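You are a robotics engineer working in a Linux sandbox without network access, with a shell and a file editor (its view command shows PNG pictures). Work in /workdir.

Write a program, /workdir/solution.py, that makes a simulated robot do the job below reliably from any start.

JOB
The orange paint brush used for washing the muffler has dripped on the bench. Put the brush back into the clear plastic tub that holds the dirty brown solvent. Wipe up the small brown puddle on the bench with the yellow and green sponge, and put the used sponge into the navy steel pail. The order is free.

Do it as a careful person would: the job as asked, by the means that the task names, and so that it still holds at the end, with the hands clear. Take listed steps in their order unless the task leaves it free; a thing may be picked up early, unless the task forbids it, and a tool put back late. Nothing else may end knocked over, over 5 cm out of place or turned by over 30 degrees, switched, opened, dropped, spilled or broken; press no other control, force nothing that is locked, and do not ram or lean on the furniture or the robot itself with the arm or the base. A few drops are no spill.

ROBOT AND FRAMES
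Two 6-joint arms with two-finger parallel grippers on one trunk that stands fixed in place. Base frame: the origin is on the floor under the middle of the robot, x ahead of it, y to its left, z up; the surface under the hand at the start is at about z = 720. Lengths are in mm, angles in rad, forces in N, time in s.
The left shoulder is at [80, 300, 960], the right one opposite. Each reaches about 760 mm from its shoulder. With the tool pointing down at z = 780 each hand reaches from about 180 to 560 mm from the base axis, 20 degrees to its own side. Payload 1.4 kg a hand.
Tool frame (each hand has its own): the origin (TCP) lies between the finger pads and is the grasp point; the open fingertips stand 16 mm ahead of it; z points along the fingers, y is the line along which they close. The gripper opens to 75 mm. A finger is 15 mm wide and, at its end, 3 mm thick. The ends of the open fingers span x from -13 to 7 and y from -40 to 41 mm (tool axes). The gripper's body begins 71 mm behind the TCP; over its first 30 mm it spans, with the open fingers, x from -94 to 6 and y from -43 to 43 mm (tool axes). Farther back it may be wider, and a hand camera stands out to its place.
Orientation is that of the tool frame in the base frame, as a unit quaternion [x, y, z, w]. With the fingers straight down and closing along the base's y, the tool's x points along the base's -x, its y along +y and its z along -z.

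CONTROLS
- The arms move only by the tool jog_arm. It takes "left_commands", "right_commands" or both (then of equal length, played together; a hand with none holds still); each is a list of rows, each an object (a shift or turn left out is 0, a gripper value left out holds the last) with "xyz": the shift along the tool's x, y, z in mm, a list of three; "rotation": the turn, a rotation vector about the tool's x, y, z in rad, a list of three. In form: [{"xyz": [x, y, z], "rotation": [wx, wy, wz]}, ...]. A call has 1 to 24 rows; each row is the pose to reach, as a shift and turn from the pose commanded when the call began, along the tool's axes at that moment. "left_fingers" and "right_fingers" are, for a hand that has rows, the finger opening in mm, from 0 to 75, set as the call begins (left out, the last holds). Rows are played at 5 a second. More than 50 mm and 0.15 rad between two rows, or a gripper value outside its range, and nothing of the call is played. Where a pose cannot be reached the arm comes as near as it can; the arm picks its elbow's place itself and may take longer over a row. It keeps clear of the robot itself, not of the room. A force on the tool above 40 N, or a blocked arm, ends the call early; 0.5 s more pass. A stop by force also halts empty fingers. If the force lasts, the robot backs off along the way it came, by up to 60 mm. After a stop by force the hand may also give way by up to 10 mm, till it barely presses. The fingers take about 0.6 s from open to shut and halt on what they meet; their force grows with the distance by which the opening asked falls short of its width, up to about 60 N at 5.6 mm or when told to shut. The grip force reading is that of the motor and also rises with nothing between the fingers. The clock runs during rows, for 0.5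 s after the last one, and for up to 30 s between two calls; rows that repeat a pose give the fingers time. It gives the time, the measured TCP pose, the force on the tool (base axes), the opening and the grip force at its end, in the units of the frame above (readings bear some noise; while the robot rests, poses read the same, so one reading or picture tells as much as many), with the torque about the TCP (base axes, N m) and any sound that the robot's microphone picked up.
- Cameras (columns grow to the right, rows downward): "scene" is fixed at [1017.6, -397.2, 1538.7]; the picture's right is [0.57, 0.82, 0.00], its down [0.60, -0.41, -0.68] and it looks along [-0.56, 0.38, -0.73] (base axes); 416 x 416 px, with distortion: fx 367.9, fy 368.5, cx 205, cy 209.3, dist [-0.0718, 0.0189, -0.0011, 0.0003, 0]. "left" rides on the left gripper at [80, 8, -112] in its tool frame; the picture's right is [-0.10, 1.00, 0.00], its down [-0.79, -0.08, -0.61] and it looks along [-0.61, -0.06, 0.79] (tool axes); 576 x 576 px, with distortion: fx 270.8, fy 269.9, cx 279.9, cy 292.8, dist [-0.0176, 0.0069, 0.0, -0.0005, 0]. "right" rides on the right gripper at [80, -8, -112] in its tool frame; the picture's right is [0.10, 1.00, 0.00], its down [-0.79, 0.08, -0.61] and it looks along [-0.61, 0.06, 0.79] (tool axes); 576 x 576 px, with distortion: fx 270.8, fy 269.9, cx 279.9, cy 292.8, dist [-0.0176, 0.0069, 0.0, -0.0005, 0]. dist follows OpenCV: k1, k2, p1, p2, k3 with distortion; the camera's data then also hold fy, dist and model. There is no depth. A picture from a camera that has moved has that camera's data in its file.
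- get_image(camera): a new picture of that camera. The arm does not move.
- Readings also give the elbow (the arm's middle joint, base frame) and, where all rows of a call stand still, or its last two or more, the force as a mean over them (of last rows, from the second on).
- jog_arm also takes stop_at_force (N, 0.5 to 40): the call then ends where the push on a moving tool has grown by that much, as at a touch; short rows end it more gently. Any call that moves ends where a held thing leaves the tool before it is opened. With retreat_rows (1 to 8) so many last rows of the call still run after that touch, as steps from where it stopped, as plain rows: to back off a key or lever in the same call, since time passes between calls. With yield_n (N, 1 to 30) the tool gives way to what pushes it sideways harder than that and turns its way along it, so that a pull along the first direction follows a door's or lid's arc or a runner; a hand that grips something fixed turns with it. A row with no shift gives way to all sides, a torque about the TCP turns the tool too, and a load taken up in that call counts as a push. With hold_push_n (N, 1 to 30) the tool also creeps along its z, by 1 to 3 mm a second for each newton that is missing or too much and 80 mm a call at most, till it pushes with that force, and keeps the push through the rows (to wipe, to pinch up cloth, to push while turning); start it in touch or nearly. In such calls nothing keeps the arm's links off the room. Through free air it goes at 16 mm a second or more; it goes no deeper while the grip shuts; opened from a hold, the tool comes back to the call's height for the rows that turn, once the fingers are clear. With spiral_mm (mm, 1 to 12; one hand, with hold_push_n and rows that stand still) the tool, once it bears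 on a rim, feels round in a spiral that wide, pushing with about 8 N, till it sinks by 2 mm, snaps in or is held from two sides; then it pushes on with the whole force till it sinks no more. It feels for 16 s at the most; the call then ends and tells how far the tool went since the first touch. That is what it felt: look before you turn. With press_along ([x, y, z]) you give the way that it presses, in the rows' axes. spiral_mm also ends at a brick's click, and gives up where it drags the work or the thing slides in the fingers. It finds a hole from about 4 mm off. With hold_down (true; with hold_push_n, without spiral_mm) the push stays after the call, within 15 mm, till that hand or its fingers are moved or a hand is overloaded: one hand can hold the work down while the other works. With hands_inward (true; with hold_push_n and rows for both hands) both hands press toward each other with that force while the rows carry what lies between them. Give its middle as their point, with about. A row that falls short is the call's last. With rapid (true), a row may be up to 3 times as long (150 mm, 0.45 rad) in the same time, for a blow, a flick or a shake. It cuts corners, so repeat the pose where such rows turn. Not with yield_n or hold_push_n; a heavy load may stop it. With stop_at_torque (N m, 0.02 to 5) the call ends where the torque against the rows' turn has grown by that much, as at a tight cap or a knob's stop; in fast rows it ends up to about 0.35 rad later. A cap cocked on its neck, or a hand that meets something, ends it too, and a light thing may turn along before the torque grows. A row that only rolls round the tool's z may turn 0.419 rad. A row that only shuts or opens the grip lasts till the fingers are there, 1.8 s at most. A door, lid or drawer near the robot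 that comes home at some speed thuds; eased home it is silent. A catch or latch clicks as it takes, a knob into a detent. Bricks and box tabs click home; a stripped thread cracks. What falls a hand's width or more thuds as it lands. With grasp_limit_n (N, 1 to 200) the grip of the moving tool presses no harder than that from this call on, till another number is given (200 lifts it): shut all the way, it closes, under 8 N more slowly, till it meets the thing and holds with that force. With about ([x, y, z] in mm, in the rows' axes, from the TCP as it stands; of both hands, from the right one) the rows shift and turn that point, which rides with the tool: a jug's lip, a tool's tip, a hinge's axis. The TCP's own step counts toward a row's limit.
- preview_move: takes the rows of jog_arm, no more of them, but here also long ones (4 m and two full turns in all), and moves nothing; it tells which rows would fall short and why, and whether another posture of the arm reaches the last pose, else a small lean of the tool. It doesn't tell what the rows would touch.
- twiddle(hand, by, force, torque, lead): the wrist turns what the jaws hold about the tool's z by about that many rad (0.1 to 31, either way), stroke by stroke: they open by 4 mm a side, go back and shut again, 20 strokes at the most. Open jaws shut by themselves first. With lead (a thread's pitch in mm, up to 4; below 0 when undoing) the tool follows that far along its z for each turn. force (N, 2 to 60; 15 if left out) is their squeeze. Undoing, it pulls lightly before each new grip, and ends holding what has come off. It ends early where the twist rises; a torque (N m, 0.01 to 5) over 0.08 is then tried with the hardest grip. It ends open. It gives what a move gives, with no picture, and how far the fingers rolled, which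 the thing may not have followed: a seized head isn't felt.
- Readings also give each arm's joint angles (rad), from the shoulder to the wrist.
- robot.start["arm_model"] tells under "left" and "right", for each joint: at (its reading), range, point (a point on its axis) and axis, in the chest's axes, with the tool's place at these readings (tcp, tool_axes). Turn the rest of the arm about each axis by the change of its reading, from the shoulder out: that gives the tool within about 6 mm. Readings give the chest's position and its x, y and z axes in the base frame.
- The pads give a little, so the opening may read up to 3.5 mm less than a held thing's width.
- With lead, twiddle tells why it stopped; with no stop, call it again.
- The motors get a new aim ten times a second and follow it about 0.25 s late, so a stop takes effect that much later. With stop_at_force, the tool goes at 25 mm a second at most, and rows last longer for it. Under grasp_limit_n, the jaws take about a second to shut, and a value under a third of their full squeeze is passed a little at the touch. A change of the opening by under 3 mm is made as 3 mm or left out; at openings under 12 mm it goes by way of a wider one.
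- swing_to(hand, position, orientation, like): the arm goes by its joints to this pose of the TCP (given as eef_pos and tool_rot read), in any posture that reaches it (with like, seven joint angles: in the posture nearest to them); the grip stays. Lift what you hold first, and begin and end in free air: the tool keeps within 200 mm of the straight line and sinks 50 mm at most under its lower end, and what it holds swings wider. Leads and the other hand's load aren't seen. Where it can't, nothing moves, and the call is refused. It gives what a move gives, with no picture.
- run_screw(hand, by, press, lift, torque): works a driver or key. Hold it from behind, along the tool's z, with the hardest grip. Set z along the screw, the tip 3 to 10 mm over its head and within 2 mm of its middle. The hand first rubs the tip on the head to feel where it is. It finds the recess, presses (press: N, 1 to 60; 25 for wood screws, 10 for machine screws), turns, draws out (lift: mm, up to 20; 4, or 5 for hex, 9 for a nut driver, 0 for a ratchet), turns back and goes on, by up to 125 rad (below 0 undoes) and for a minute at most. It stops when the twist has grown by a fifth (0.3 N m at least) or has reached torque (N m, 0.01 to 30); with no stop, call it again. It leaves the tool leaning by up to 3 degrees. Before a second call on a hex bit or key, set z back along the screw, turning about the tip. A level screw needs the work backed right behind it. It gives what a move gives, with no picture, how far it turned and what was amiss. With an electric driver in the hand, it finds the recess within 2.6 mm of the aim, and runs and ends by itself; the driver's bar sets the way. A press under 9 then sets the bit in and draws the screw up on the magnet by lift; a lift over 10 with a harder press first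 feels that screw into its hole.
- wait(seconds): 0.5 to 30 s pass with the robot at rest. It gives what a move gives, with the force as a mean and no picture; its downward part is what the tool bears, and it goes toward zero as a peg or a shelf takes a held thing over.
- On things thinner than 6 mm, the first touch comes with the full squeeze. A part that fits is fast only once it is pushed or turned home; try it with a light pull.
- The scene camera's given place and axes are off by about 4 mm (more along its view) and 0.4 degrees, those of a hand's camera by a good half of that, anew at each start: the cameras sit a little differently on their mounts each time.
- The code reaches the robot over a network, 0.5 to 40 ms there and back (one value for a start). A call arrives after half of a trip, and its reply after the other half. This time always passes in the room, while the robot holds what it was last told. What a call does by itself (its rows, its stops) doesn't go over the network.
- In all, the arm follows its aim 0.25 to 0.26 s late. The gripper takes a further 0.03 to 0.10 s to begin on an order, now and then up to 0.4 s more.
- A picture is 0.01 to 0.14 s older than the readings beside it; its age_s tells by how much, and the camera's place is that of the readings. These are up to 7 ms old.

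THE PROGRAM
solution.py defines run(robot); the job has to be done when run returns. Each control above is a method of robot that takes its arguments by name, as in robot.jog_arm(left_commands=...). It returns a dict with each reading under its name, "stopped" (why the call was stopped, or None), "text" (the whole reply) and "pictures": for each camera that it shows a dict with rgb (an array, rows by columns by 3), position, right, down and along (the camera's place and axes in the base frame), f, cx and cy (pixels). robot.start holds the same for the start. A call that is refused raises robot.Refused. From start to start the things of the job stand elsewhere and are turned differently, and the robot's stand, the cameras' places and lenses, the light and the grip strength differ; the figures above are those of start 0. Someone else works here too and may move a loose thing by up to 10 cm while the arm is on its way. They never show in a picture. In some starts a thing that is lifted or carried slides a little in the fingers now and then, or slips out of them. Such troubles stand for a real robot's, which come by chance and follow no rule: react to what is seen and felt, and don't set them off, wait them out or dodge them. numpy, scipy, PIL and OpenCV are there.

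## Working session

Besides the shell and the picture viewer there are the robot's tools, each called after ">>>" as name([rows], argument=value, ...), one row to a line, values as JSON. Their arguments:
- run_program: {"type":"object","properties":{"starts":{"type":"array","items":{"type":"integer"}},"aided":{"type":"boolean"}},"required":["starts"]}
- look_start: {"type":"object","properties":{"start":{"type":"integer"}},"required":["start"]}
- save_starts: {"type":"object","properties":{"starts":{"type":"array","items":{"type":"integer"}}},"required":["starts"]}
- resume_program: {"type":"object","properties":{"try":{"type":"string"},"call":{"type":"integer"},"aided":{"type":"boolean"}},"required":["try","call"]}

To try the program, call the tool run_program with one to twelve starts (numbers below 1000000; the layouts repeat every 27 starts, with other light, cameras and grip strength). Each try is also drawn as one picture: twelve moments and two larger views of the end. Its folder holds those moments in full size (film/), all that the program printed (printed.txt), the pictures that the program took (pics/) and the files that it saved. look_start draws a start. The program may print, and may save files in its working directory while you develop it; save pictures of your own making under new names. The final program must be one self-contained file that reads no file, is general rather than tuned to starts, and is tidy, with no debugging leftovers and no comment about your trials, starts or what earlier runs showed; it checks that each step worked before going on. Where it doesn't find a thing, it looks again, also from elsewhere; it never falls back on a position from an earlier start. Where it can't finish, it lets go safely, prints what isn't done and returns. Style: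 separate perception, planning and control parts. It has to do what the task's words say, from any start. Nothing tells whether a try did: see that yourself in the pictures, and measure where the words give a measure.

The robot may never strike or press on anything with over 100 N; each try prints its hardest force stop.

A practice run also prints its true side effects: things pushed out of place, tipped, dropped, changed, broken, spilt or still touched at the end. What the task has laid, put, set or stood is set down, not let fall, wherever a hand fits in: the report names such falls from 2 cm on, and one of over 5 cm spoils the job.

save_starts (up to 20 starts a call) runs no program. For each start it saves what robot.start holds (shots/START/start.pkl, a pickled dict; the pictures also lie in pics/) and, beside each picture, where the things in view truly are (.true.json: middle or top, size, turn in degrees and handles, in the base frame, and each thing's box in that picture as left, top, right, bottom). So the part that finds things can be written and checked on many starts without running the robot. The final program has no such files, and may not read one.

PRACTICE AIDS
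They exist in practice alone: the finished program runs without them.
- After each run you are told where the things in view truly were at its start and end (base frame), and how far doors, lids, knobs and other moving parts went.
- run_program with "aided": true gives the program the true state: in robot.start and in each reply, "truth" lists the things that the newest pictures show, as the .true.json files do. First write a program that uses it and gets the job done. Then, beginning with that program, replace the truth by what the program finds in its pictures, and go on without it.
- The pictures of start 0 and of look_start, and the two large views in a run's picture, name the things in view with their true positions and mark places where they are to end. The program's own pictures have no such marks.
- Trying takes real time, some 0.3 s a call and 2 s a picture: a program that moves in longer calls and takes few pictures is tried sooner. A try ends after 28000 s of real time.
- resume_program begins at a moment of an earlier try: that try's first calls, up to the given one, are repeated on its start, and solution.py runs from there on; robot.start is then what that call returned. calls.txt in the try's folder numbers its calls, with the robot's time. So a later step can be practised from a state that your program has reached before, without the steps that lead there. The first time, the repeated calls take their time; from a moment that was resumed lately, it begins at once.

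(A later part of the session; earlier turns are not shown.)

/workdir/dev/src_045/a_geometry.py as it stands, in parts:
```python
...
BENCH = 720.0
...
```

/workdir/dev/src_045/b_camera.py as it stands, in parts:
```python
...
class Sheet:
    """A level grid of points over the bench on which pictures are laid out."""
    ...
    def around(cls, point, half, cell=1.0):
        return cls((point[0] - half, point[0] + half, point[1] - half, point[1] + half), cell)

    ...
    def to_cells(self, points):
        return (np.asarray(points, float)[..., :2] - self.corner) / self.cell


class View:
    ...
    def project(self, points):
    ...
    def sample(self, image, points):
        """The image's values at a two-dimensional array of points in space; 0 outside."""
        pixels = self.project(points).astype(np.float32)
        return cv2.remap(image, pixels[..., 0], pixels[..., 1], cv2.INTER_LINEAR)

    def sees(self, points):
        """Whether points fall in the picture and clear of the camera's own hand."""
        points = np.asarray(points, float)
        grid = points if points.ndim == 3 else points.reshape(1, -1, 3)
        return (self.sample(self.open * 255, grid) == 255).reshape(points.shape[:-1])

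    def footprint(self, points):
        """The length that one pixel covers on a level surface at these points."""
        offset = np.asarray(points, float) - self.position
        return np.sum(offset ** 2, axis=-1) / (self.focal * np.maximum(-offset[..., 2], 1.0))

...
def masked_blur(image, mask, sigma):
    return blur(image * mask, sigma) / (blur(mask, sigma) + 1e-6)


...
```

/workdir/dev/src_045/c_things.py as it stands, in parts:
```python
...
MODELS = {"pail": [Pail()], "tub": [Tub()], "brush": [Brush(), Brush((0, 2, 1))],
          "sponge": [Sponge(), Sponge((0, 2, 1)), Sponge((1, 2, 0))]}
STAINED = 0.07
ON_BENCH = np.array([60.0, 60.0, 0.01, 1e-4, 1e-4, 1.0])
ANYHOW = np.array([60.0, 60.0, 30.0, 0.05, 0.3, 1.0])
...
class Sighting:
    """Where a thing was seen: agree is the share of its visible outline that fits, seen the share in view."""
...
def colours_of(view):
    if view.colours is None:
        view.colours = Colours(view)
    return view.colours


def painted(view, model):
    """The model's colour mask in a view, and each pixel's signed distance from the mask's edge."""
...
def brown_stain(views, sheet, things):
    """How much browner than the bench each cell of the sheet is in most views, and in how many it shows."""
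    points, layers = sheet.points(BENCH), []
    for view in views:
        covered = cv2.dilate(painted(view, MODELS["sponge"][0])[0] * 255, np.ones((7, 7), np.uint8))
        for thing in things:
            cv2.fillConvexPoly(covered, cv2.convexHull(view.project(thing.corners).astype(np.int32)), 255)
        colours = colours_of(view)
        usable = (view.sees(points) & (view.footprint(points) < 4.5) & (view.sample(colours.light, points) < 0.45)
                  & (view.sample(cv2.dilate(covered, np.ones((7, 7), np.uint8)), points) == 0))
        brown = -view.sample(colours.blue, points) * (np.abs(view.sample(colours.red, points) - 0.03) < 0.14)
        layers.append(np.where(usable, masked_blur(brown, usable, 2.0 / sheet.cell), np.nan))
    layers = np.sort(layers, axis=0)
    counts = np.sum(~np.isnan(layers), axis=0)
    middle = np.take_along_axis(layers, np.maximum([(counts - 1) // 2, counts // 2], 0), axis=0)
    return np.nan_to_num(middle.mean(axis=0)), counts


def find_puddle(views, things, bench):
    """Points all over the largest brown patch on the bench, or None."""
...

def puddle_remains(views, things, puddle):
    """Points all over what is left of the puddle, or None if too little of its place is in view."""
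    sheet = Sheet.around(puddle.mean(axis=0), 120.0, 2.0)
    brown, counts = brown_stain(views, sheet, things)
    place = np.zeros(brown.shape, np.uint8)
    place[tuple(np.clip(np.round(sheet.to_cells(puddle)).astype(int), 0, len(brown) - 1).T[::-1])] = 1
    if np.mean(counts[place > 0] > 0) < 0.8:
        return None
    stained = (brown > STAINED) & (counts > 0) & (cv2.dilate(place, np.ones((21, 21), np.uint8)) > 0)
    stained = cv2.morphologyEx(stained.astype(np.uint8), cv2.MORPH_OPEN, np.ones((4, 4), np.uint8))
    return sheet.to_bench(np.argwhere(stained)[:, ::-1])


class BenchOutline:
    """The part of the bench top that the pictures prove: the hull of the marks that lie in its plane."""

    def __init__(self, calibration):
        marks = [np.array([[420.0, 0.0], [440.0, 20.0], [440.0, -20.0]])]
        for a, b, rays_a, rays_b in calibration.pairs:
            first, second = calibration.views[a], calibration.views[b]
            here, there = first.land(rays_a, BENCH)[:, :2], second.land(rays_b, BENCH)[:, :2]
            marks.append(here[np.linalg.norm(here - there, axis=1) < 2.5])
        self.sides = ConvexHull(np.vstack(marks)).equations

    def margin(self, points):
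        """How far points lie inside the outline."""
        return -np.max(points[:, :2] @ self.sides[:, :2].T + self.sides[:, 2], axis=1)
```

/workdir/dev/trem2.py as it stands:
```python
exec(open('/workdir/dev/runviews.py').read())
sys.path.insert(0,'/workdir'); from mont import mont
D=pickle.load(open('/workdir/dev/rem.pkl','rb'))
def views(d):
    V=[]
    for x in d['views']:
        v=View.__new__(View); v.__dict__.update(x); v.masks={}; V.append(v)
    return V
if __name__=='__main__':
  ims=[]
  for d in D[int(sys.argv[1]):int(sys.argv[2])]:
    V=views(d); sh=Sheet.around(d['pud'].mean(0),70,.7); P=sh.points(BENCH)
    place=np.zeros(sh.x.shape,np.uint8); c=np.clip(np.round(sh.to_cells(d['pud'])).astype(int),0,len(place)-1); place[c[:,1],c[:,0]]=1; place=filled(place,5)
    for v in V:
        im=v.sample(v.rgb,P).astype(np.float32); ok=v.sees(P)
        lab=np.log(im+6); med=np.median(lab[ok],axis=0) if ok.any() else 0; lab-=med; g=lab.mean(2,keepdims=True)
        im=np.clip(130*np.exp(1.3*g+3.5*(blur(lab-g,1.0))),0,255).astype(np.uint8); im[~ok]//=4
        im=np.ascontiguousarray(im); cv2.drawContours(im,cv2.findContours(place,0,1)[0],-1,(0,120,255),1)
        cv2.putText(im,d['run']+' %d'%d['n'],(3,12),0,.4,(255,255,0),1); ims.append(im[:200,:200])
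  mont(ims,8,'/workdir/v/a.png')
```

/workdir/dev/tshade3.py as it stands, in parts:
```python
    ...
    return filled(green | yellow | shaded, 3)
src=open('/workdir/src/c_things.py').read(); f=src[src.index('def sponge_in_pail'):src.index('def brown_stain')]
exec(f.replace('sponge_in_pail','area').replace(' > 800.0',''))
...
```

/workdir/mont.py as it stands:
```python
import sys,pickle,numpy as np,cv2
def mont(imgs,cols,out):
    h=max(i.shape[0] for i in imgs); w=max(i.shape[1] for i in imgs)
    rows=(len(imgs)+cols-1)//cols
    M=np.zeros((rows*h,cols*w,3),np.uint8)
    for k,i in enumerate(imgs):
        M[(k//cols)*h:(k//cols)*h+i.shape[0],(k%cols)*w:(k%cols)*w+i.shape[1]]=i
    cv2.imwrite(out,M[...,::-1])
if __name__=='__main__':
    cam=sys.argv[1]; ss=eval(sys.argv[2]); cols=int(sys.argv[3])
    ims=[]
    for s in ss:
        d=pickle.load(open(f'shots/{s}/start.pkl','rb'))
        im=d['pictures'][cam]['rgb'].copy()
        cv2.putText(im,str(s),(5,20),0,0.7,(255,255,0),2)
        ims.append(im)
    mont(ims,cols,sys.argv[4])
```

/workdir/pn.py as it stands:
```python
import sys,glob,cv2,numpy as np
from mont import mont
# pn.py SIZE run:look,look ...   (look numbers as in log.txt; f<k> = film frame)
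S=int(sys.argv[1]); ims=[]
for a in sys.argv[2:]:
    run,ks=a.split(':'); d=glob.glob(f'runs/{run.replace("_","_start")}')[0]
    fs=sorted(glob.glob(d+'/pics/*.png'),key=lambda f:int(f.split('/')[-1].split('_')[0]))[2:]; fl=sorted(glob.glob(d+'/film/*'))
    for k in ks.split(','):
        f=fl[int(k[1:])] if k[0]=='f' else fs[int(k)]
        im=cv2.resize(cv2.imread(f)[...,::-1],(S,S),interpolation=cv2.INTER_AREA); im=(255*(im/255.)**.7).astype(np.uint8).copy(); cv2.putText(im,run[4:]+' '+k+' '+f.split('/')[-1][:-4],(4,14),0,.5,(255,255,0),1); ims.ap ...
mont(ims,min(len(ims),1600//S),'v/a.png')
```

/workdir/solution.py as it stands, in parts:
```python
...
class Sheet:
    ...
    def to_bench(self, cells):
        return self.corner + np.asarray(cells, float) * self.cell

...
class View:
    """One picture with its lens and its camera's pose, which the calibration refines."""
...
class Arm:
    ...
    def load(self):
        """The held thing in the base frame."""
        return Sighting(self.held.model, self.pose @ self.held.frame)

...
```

View /workdir/v/b.png

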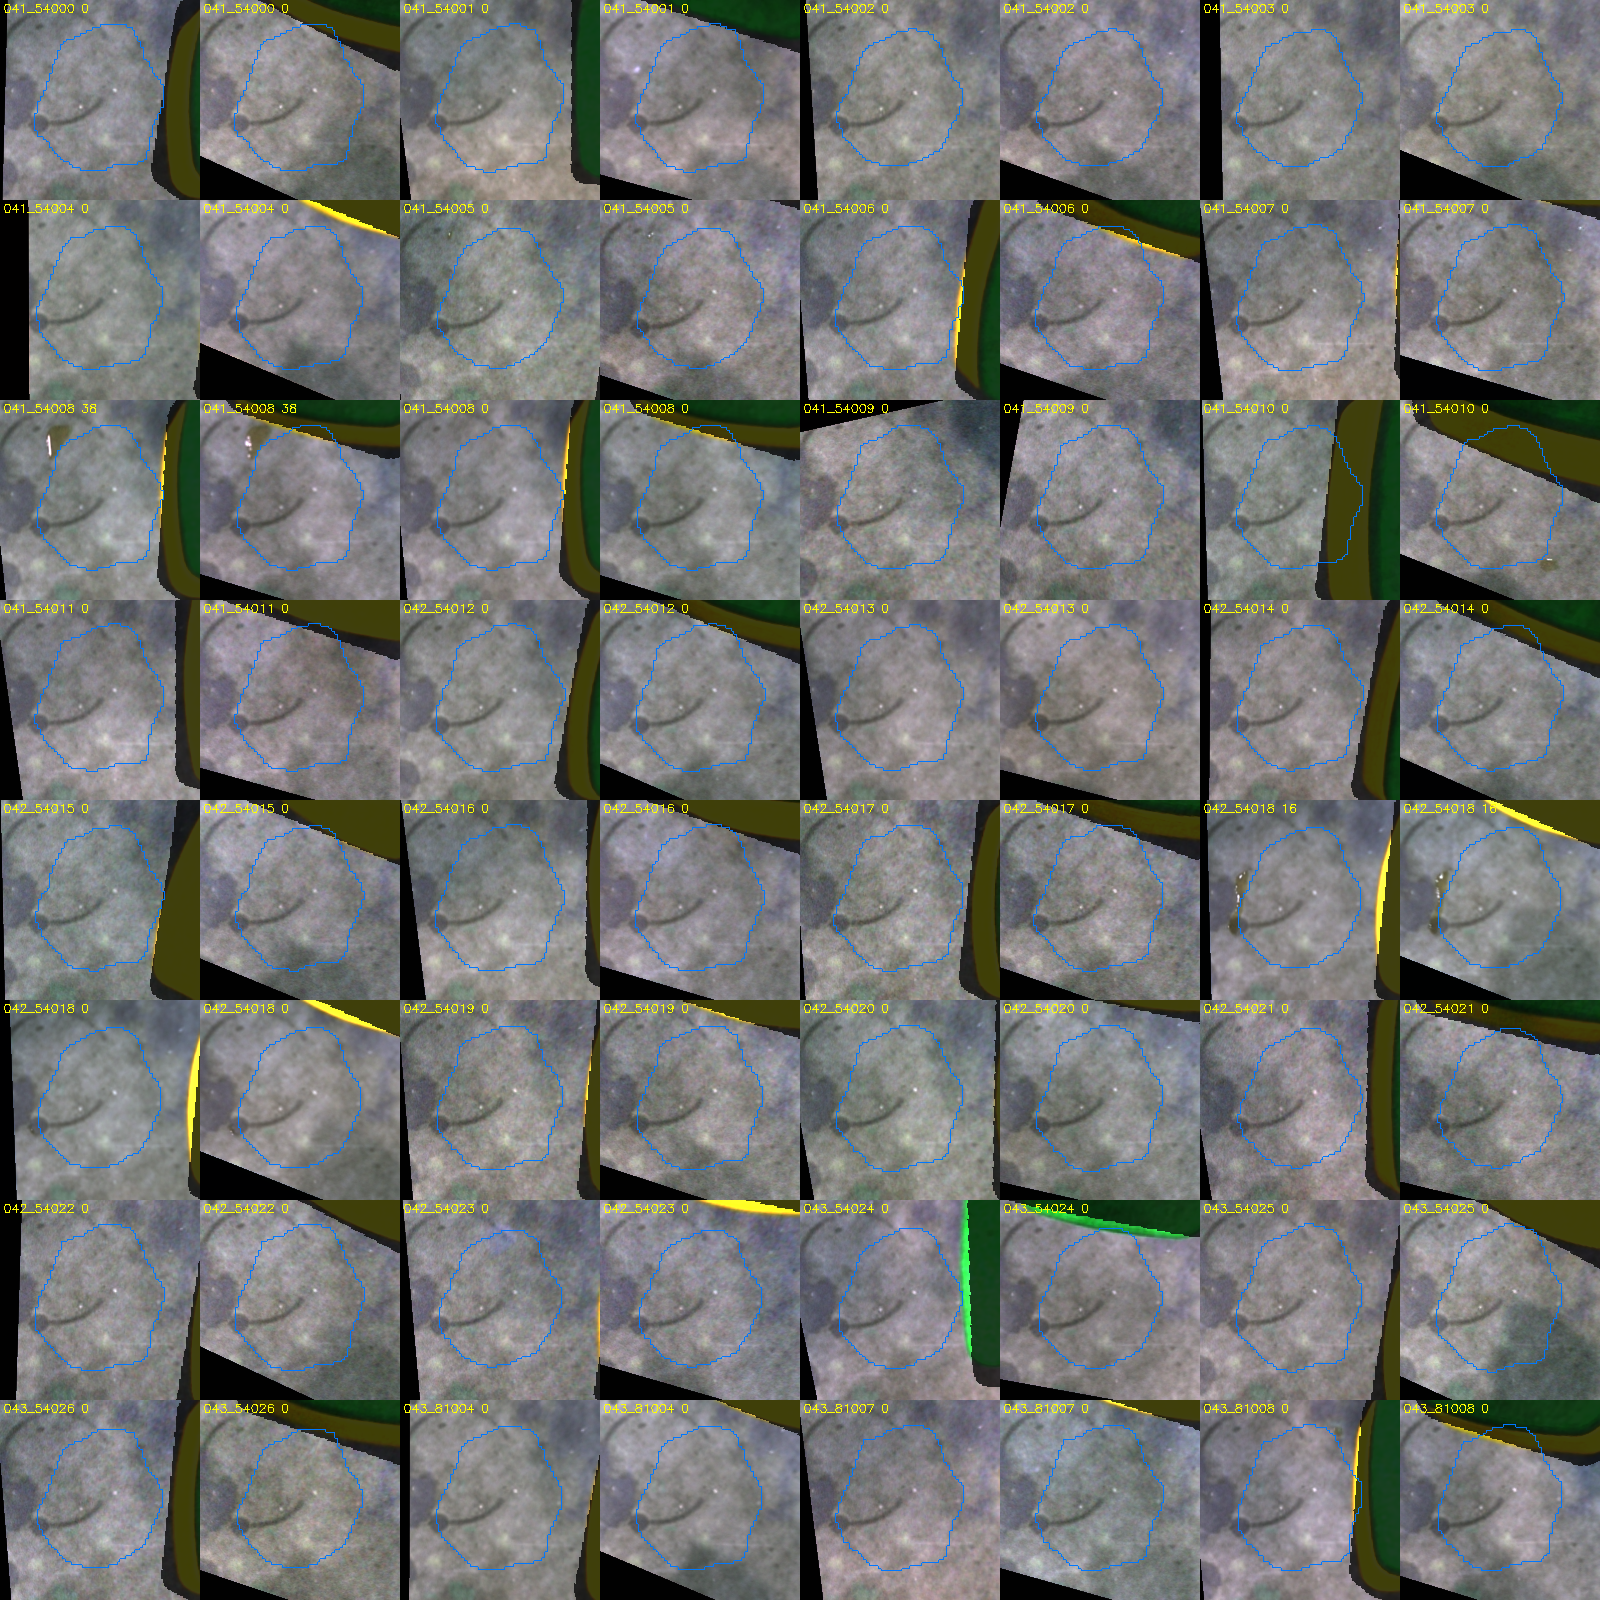

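View /workdir/v/a.png

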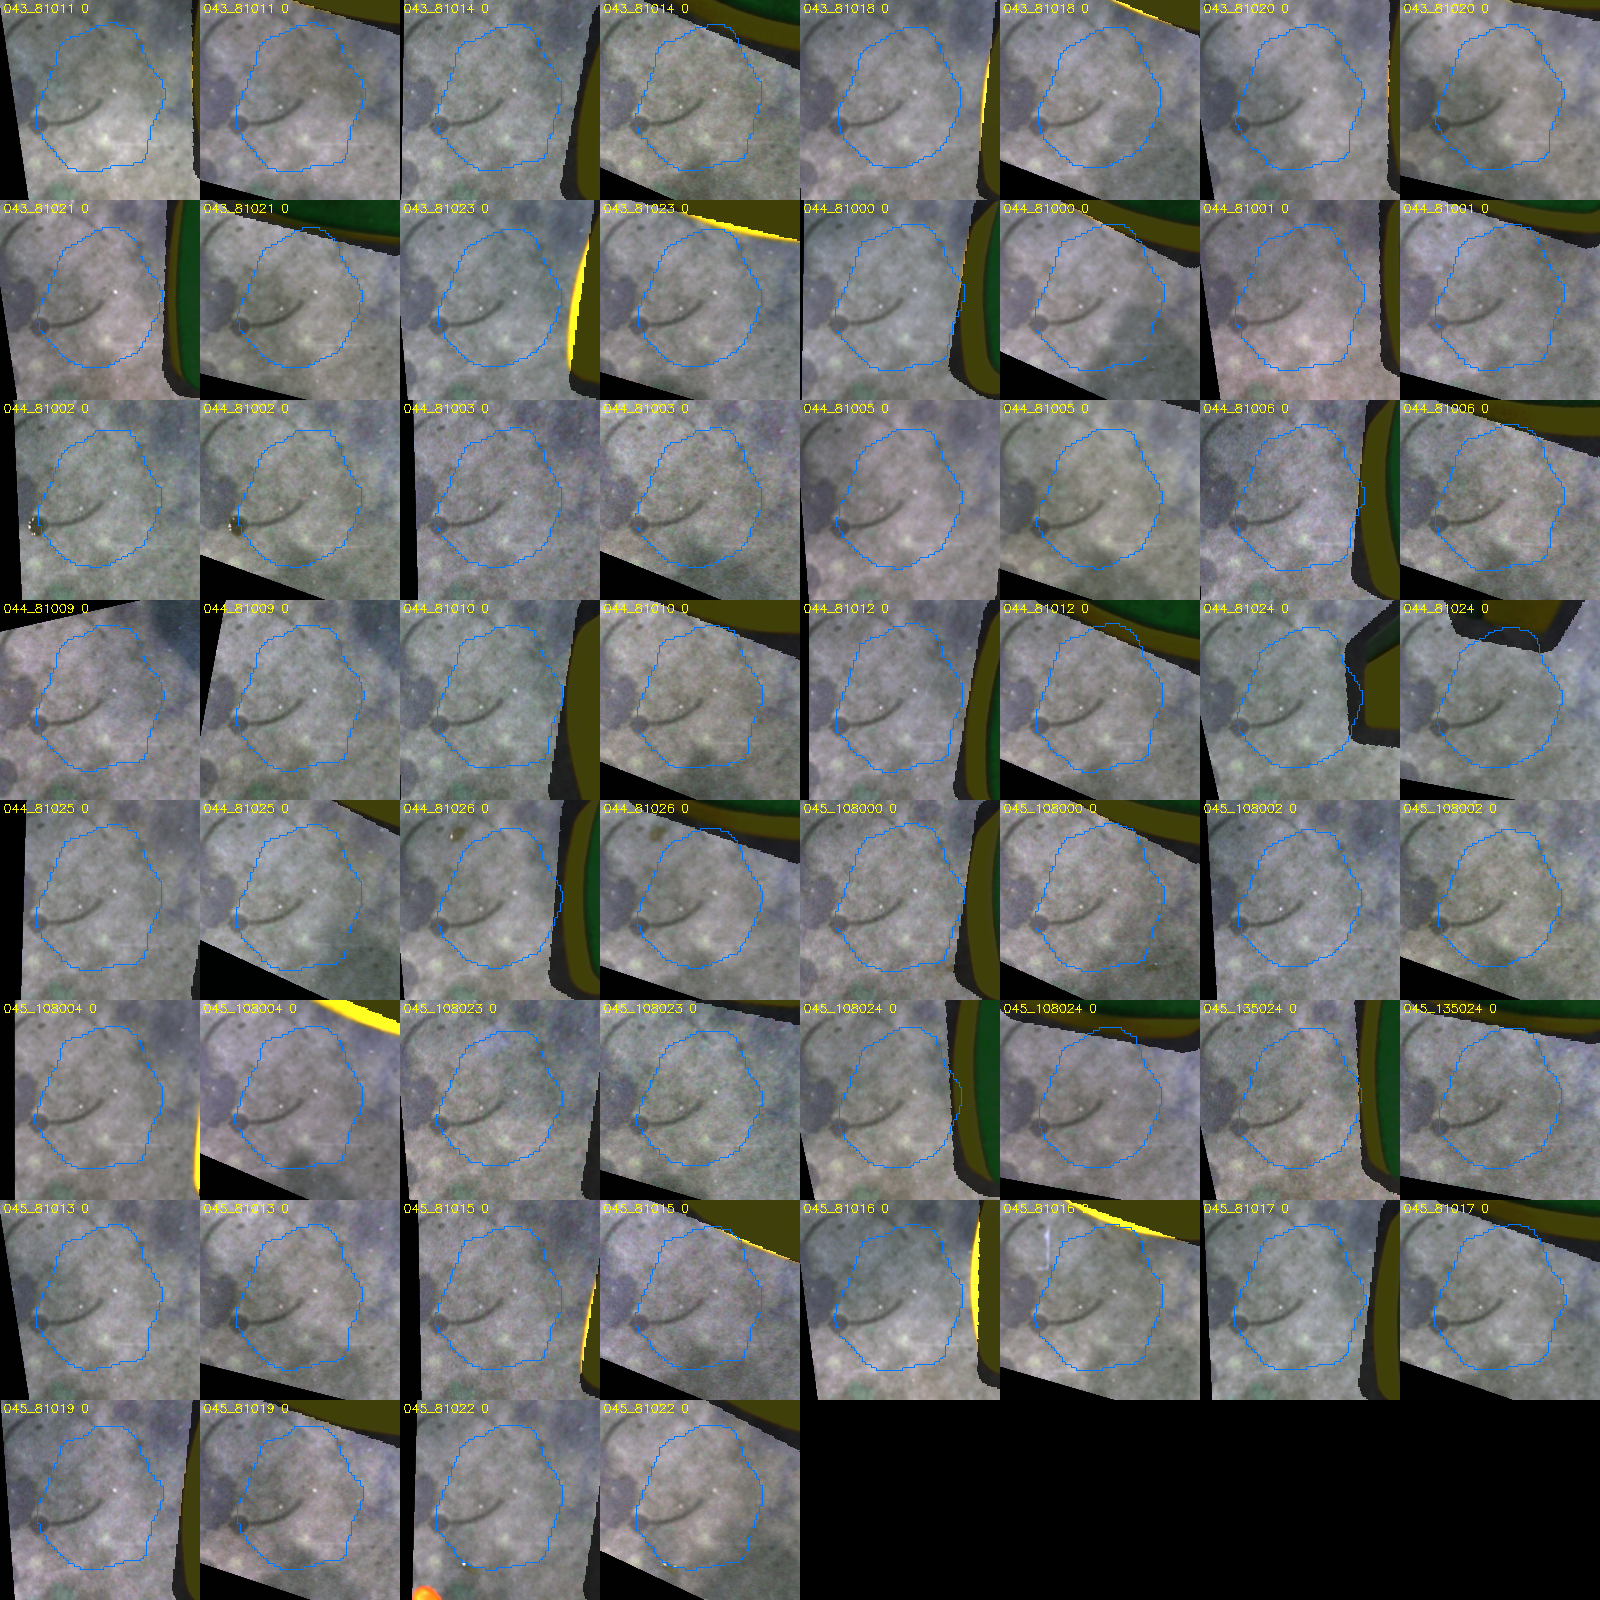

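```bash
cd /workdir && cat > dev/trem3.py <<'E'
__name__='x'
exec(open('/workdir/dev/trem2.py').read())
def stain(V,sheet,things,sig,grow):
    points,layers=sheet.points(BENCH),[]
    for view in V:
        covered = cv2.dilate(painted(view, MODELS["sponge"][0])[0] * 255, np.ones((7, 7), np.uint8))
        for thing in things:
            cv2.fillConvexPoly(covered, cv2.convexHull(view.project(thing.corners).astype(np.int32)), 255)
        colours = colours_of(view)
        usable = (view.sees(points) & (view.footprint(points) < 4.5) & (view.sample(colours.light, points) < 0.45)
                  & (view.sample(cv2.dilate(covered, np.ones((grow, grow), np.uint8)), points) == 0))
        brown = -view.sample(colours.blue, points) * (np.abs(view.sample(colours.red, points) - 0.03) < 0.14)
        layers.append(np.where(usable, masked_blur(brown, usable, sig / sheet.cell), np.nan))
    layers = np.sort(layers, axis=0)
    counts = np.sum(~np.isnan(layers), axis=0)
    middle = np.take_along_axis(layers, np.maximum([(counts - 1) // 2, counts // 2], 0), axis=0)
    return np.nan_to_num(middle.mean(axis=0)), counts
rows=[]
for d in D:
    V=views(d); things=[Sighting(MODELS[n][0],f) for n,f in d['things'].items()]
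    r=[]
    for cell,sig in ((2.,2.),(1.,1.5),(1.,1.)):
        sh=Sheet.around(d['pud'].mean(0),100,cell)
        place=np.zeros(sh.x.shape,np.uint8); c=np.clip(np.round(sh.to_cells(d['pud'])).astype(int),0,len(place)-1); place[c[:,1],c[:,0]]=1
        near=cv2.dilate(place,np.ones((int(40/cell)+1,)*2,np.uint8))>0
        b,n=stain(V,sh,things,sig,7); ok=near&(n>0)
        loc=b-masked_blur(b,n>0,12/cell)
        r+=[b[ok].max(),loc[ok].max(),(b[ok]>.07).sum()*cell**2/100]
    rows.append((d['run'],d['n'],r))
for x in sorted(rows,key=lambda x:-x[2][0]): print(x[0].ljust(11),str(x[1]).ljust(3),' '.join('%.3f'%a for a in x[2]))
E
python dev/trem3.py
```

```text
041_54008   38  0.128 0.100 1.680 0.130 0.103 1.800 0.133 0.106 1.880
042_54018   16  0.119 0.083 2.440 0.132 0.095 2.400 0.138 0.102 2.420
044_81002   0   0.100 0.086 0.600 0.109 0.094 0.720 0.119 0.104 0.820
041_54010   0   0.092 0.064 0.520 0.099 0.072 0.600 0.111 0.084 0.690
044_81026   0   0.090 0.066 0.440 0.098 0.074 0.500 0.105 0.080 0.540
045_81022   0   0.085 0.060 0.240 0.100 0.075 0.300 0.113 0.088 0.350
045_108000  0   0.081 0.047 0.160 0.098 0.064 0.250 0.115 0.081 0.320
044_81003   0   0.063 0.021 0.000 0.063 0.029 0.000 0.067 0.034 0.000
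044_81009   0   0.063 0.032 0.000 0.067 0.037 0.000 0.071 0.042 0.020
044_81006   0   0.058 0.023 0.000 0.064 0.030 0.000 0.074 0.039 0.010
041_54000   0   0.058 0.021 0.000 0.061 0.023 0.000 0.064 0.028 0.000
045_81017   0   0.058 0.022 0.000 0.060 0.024 0.000 0.064 0.028 0.000
042_54017   0   0.058 0.026 0.000 0.061 0.034 0.000 0.071 0.046 0.010
042_54021   0   0.058 0.028 0.000 0.059 0.029 0.000 0.066 0.038 0.000
042_54015   0   0.057 0.027 0.000 0.061 0.034 0.000 0.068 0.042 0.000
043_54026   0   0.057 0.029 0.000 0.060 0.033 0.000 0.066 0.044 0.000
044_81012   0   0.057 0.027 0.000 0.061 0.030 0.000 0.067 0.037 0.000
041_54005   0   0.056 0.033 0.000 0.054 0.031 0.000 0.059 0.036 0.000
042_54018   0   0.055 0.019 0.000 0.056 0.023 0.000 0.057 0.029 0.000
042_54012   0   0.054 0.020 0.000 0.057 0.023 0.000 0.061 0.026 0.000
041_54006   0   0.054 0.023 0.000 0.057 0.026 0.000 0.062 0.031 0.000
044_81000   0   0.054 0.021 0.000 0.057 0.022 0.000 0.068 0.034 0.000
045_81015   0   0.054 0.025 0.000 0.058 0.029 0.000 0.068 0.033 0.000
043_81008   0   0.054 0.050 0.000 0.067 0.063 0.000 0.080 0.076 0.070
042_54020   0   0.054 0.022 0.000 0.054 0.024 0.000 0.058 0.031 0.000
041_54003   0   0.052 0.020 0.000 0.055 0.024 0.000 0.057 0.028 0.000
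043_81004   0   0.052 0.020 0.000 0.053 0.024 0.000 0.055 0.027 0.000
043_81018   0   0.052 0.020 0.000 0.055 0.023 0.000 0.059 0.027 0.000
045_108024  0   0.051 0.020 0.000 0.051 0.022 0.000 0.053 0.025 0.000
045_135024  0   0.051 0.020 0.000 0.054 0.025 0.000 0.059 0.033 0.000
043_81020   0   0.050 0.025 0.000 0.052 0.025 0.000 0.056 0.029 0.000
041_54004   0   0.050 0.018 0.000 0.054 0.021 0.000 0.057 0.024 0.000
044_81024   0   0.049 0.020 0.000 0.054 0.023 0.000 0.058 0.027 0.000
045_108004  0   0.049 0.020 0.000 0.049 0.025 0.000 0.050 0.029 0.000
042_54023   0   0.048 0.020 0.000 0.051 0.027 0.000 0.055 0.033 0.000
044_81010   0   0.048 0.022 0.000 0.052 0.026 0.000 0.057 0.030 0.000
041_54007   0   0.048 0.020 0.000 0.050 0.022 0.000 0.053 0.027 0.000
045_108023  0   0.046 0.026 0.000 0.053 0.030 0.000 0.061 0.035 0.000
042_54014   0   0.045 0.022 0.000 0.048 0.027 0.000 0.053 0.031 0.000
043_81023   0   0.045 0.021 0.000 0.048 0.024 0.000 0.050 0.028 0.000
043_54024   0   0.045 0.018 0.000 0.048 0.022 0.000 0.052 0.026 0.000
045_81016   0   0.045 0.026 0.000 0.045 0.028 0.000 0.048 0.031 0.000
043_54025   0   0.044 0.026 0.000 0.049 0.030 0.000 0.056 0.034 0.000
042_54013   0   0.044 0.019 0.000 0.046 0.022 0.000 0.049 0.025 0.000
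042_54016   0   0.044 0.029 0.000 0.046 0.032 0.000 0.050 0.037 0.000
041_54009   0   0.044 0.021 0.000 0.046 0.024 0.000 0.050 0.030 0.000
044_81001   0   0.043 0.027 0.000 0.044 0.032 0.000 0.048 0.035 0.000
043_81021   0   0.043 0.020 0.000 0.047 0.024 0.000 0.051 0.027 0.000
045_81013   0   0.043 0.023 0.000 0.049 0.029 0.000 0.056 0.036 0.000
043_81011   0   0.042 0.023 0.000 0.043 0.024 0.000 0.044 0.028 0.000
041_54001   0   0.042 0.020 0.000 0.043 0.023 0.000 0.048 0.028 0.000
041_54002   0   0.042 0.020 0.000 0.046 0.023 0.000 0.051 0.027 0.000
041_54008   0   0.041 0.022 0.000 0.042 0.025 0.000 0.044 0.028 0.000
043_81007   0   0.041 0.020 0.000 0.042 0.025 0.000 0.047 0.032 0.000
042_54022   0   0.040 0.024 0.000 0.051 0.028 0.000 0.054 0.034 0.000
045_108002  0   0.039 0.022 0.000 0.043 0.026 0.000 0.047 0.032 0.000
045_81019   0   0.039 0.018 0.000 0.042 0.021 0.000 0.048 0.026 0.000
043_81014   0   0.039 0.021 0.000 0.042 0.026 0.000 0.045 0.031 0.000
042_54019   0   0.037 0.019 0.000 0.039 0.026 0.000 0.045 0.035 0.000
041_54011   0   0.036 0.021 0.000 0.038 0.023 0.000 0.042 0.026 0.000
044_81025   0   0.036 0.025 0.000 0.039 0.029 0.000 0.043 0.033 0.000
044_81005   0   0.036 0.021 0.000 0.040 0.025 0.000 0.043 0.029 0.000
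```

```bash
cd /workdir && python pn.py 320 047_108016:11,12,13,15,18,22,25,26,33,34,59,60,63,64,65 047_108025:12,13,14,15,18,20,21,22,25,26; cat runs/047_start108016/calls.txt | tail -45 | tr '\n' ';'; echo; head -70 runs/047_start108025/calls.txt | tr '\n' ';'
```

```text
149 196.2 s get_image;150 200.6 s jog_arm;151 203.4 s jog_arm;152 203.4 s get_image;153 204.8 s jog_arm;154 204.8 s get_image;155 206.2 s jog_arm;156 206.2 s get_image;157 207.6 s jog_arm;158 207.6 s get_image;159 209.0 s jog_arm;160 209.0 s get_image;161 210.2 s jog_arm;162 210.2 s get_image;163 211.3 s jog_arm;164 211.3 s get_image;165 213.2 s jog_arm;166 213.2 s get_image;167 215.2 s jog_arm;168 216.3 s jog_arm;169 219.6 s jog_arm;170 221.1 s jog_arm;171 221.1 s get_image;172 223.5 s jog_arm;173 223.5 s get_image;174 225.1 s jog_arm;175 225.1 s get_image;176 230.5 s jog_arm;177 232.6 s jog_arm;178 232.6 s get_image;179 234.7 s jog_arm;180 234.7 s get_image;181 236.6 s jog_arm;182 237.9 s jog_arm;183 239.6 s jog_arm;184 241.3 s jog_arm;185 243.2 s jog_arm;186 244.6 s jog_arm;187 245.8 s jog_arm;188 250.8 s jog_arm;189 254.7 s jog_arm;190 256.0 s jog_arm;191 257.1 s jog_arm;192 257.1 s get_image;193 260.5 s jog_arm;
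1 2.6 s jog_arm;2 5.1 s jog_arm;3 5.2 s get_image;4 8.9 s jog_arm;5 9.0 s get_image;6 11.7 s jog_arm;7 11.7 s get_image;8 14.8 s jog_arm;9 17.4 s jog_arm;10 17.4 s get_image;11 21.0 s jog_arm;12 21.0 s get_image;13 23.9 s jog_arm;14 23.9 s get_image;15 28.4 s jog_arm;16 29.8 s jog_arm;17 32.9 s jog_arm;18 33.0 s get_image;19 34.2 s jog_arm;20 34.3 s get_image;21 35.9 s jog_arm;22 35.9 s get_image;23 37.6 s jog_arm;24 37.6 s get_image;25 38.7 s jog_arm;26 38.8 s get_image;27 40.2 s jog_arm;28 40.2 s get_image;29 41.8 s jog_arm;30 43.4 s jog_arm;31 46.1 s jog_arm;32 48.0 s jog_arm;33 48.1 s get_image;34 49.7 s jog_arm;35 49.8 s get_image;36 51.2 s jog_arm;37 51.2 s get_image;38 52.7 s jog_arm;39 52.7 s get_image;40 54.1 s jog_arm;41 54.2 s get_image;42 59.2 s jog_arm;43 59.3 s get_image;44 59.9 s get_image;45 61.3 s jog_arm;46 61.4 s get_image;47 64.5 s jog_arm;48 65.8 s jog_arm;49 67.1 s jog_arm;50 69.9 s jog_arm;51 71.4 s jog_arm;52 71.5 s get_image;53 75.2 s jog_arm;54 75.2 s get_image;55 77.6 s jog_arm;56 79.7 s jog_arm;57 79.8 s get_image;58 80.8 s jog_arm;59 80.8 s get_image;60 82.5 s jog_arm;61 82.6 s get_image;62 84.7 s jog_arm;63 85.8 s jog_arm;64 89.0 s jog_arm;65 91.5 s jog_arm;66 91.5 s get_image;67 93.4 s jog_arm;68 93.5 s get_image;69 94.9 s jog_arm;70 94.9 s get_image;
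```

View /workdir/v/a.png

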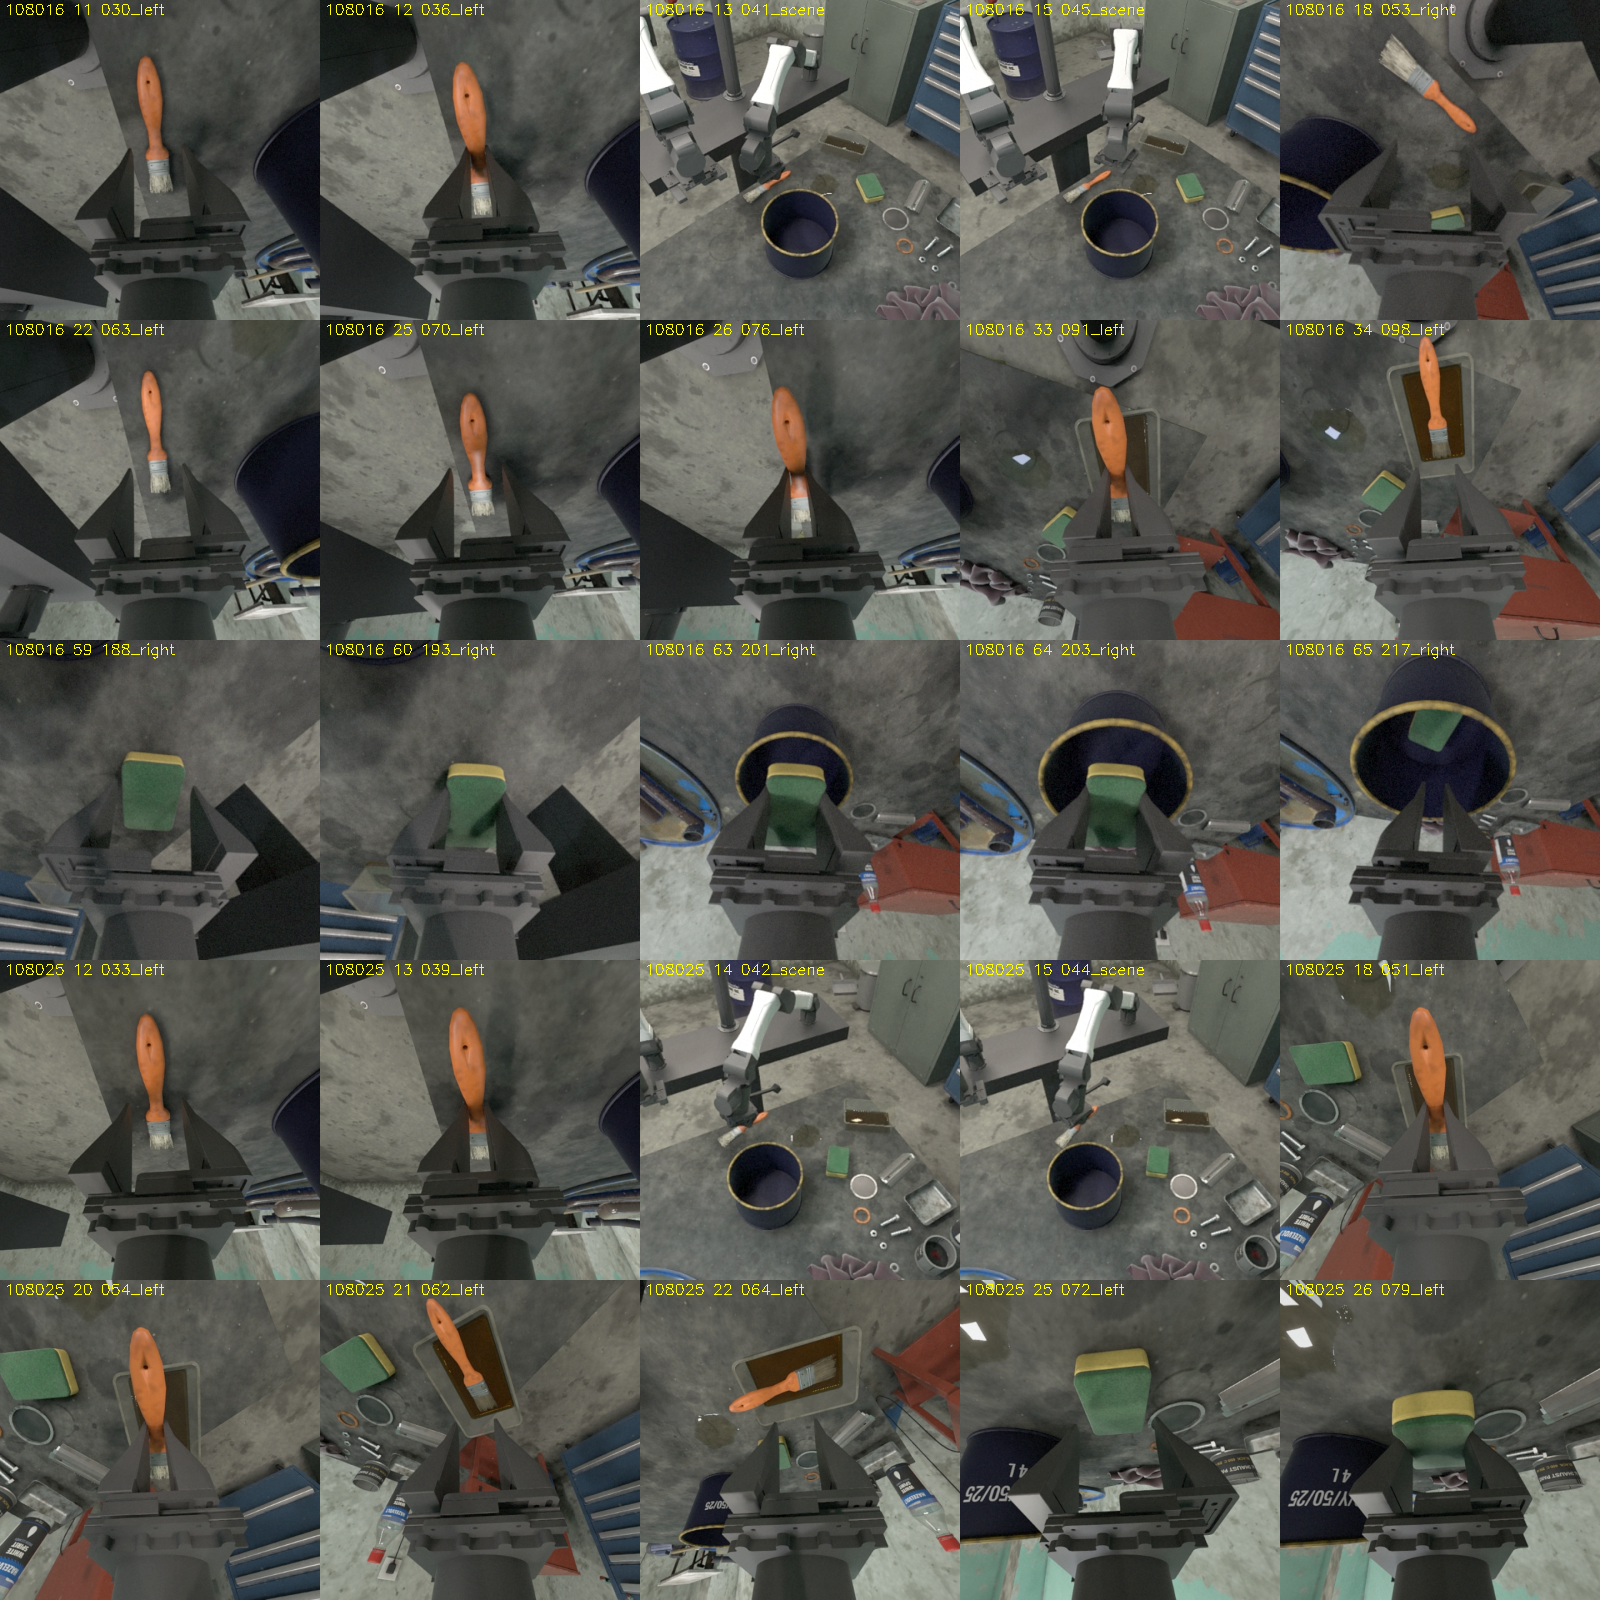

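```bash
cd /workdir && python pn.py 320 047_108025:26,27,30,31,32,33,35,38,39,42,45,48,49,50,56; sed -n '70,150p' runs/047_start108025/calls.txt | sed 's/ s jog_arm/j/; s/ s get_image/i/' | tr '\n' ';'
```

```text
70 94.9i;71 96.3j;72 96.3i;73 97.9j;74 98.0i;75 99.4j;76 99.4i;77 101.4j;78 102.9j;79 105.2j;80 107.0j;81 109.1j;82 111.7j;83 114.9j;84 118.3j;85 122.2j;86 123.8j;87 124.9j;88 127.1j;89 127.1i;90 129.3j;91 129.3i;92 131.1j;93 131.1i;94 133.0j;95 133.1i;96 135.1j;97 135.1i;98 136.5j;99 136.6i;100 138.0j;101 138.0i;102 139.7j;103 141.5j;104 143.5j;105 146.0j;106 147.4j;107 149.7j;108 151.1j;109 152.4j;110 154.3j;111 155.5j;112 155.6i;113 157.0j;114 157.0i;115 158.5j;116 158.6i;117 159.8j;118 159.8i;119 162.1j;120 162.1i;121 163.9j;122 164.0i;123 165.8j;124 165.8i;125 168.3j;126 168.4i;127 169.8j;128 169.8i;129 171.2j;130 171.3i;131 173.0j;132 174.6j;133 176.4j;134 178.3j;135 183.8j;136 185.3j;137 186.3j;138 187.6j;139 187.6i;140 191.7j;141 193.1j;142 196.1j;143 196.2i;144 198.2j;145 198.2i;146 200.6j;147 201.9j;148 205.7j;149 206.8j;150 208.1j;
```

View /workdir/v/a.png

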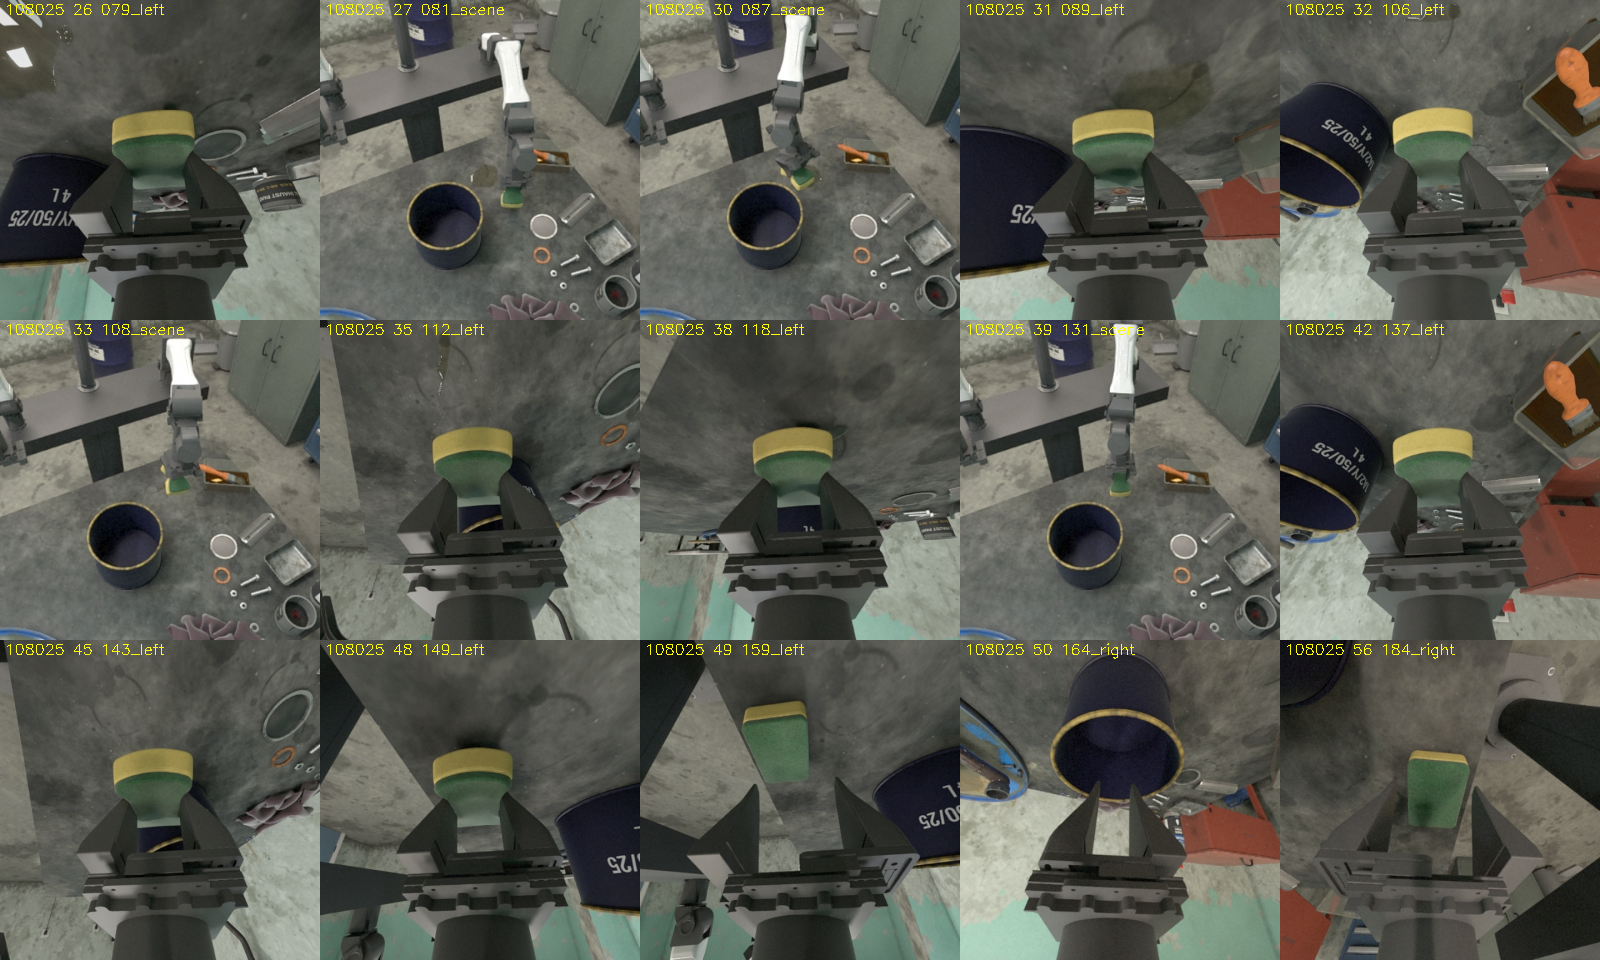

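```bash
cd /workdir && cp -r src dev/src_047 && cp solution.py dev/solution_047.py && sed -n 160,172p src/c_things.py && python - <<'E'
p='src/c_things.py'
s=open(p).read()
s=s.replace("STAINED = 0.07\n","STAINED, SPOTTED = 0.07, 0.048\n")
s=s.replace("masked_blur(brown, usable, 2.0 / sheet.cell)","masked_blur(brown, usable, 1.0)")
old=s[s.index("def puddle_remains"):s.index("class BenchOutline")]
new='''def puddle_remains(views, things, puddle):
    """Points all over the patches and the single drops left of the puddle, or None if its place is hardly in view."""
    sheet = Sheet.around(puddle.mean(axis=0), 120.0, 1.5)
    brown, counts = brown_stain(views, sheet, things)
    place = np.zeros(brown.shape, np.uint8)
    place[tuple(np.clip(np.round(sheet.to_cells(puddle)).astype(int), 0, len(brown) - 1).T[::-1])] = 1
    if np.mean(counts[place > 0] > 0) < 0.8:
        return None
    near = (counts > 0) & (cv2.dilate(place, np.ones((27, 27), np.uint8)) > 0)
    patches = cv2.morphologyEx(((brown > STAINED) & near).astype(np.uint8), cv2.MORPH_OPEN, np.ones((5, 5), np.uint8))
    drops = (brown - masked_blur(brown, counts > 0, 8.0) > SPOTTED) & near
    return sheet.to_bench(np.argwhere((patches > 0) | drops)[:, ::-1])


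'''
s=s.replace(old,new)
open(p,'w').write(s)
E
cat > dev/trem4.py <<'E'
__name__='x'
exec(open('/workdir/dev/trem2.py').read())
import json
for d in D:
    V=views(d); things=[Sighting(MODELS[n][0],f) for n,f in d['things'].items()]
    r=puddle_remains(V,things,d['pud'])
    if r is None or len(r): print(d['run'],d['n'],None if r is None else (len(r),r.mean(0)-d['pud'].mean(0),np.ptp(r,axis=0)))
def raw(run,f):
    J=json.load(open(f'/workdir/runs/{run}/pics/{f}.json')); J=J.get('camera_data',J); J['rgb']=cv2.imread(f'/workdir/runs/{run}/pics/{f}.png')[...,::-1]
    v=View('left',J); v.open[330:]=0; return v
R='047_start108018'
class B:
    def margin(s,p): return np.where((p[:,0]>330)&(p[:,0]<700)&(abs(p[:,1])<150),10.,-10.)
pud=find_puddle([raw(R,f) for f in ('004_left','006_left','009_left')],[],B()); print(len(pud),pud.mean(0))
for fs in (('098_left','101_left'),('098_left',),('101_left',)):
    r=puddle_remains([raw(R,f) for f in fs],[],pud); print(fs,None if r is None else (len(r),r.mean(0) if len(r) else ''))
E
python dev/trem4.py
```

```text
        head = np.array([(x, y, 3.0) for x in range(28, 70, 6) for y in (-6, 0, 6)])[:, self.order]
        rows = np.array([apply(frame, head + (0.0, beside, 0.0)) for beside in (0.0, -30.0, 30.0)])
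        seen, light = view.sees(rows[0]), view.sample(colours_of(view).light, rows)
        pale = light[0] > light[1:].min(axis=0) + 0.25
        return super().support(view, frame, outline) * (0.6 + 0.4 * (np.sum(pale & seen) + 0.7) / (np.sum(seen) + 1.0))


MODELS = {"pail": [Pail()], "tub": [Tub()], "brush": [Brush(), Brush((0, 2, 1))],
          "sponge": [Sponge(), Sponge((0, 2, 1)), Sponge((1, 2, 0))]}
STAINED = 0.07
ON_BENCH = np.array([60.0, 60.0, 0.01, 1e-4, 1e-4, 1.0])
ANYHOW = np.array([60.0, 60.0, 30.0, 0.05, 0.3, 1.0])
IN_HAND = np.array([12.0, 3.0, 3.0, 0.03, 0.25, 0.06])
041_54008 38 (77, array([-29.55, -44.08]), array([12. , 19.5]))
041_54010 0 (21, array([33.64, 45.43]), array([7.5, 4.5]))
042_54018 16 (77, array([-42.7 ,   0.31]), array([12., 39.]))
043_81008 0 (6, array([ 26.25, -48.  ]), array([1.5, 3. ]))
044_81002 0 (38, array([-44.61,  17.68]), array([ 7.5, 12. ]))
044_81026 0 (21, array([-30.21, -46.71]), array([6., 6.]))
045_108000 0 (6, array([37.5 , 47.25]), array([3. , 1.5]))
045_81022 0 (12, array([-20.75,  48.  ]), array([6., 3.]))
1604 [430.09  76.87]
('098_left', '101_left') (0, '')
('098_left',) (0, '')
('101_left',) (0, '')
```

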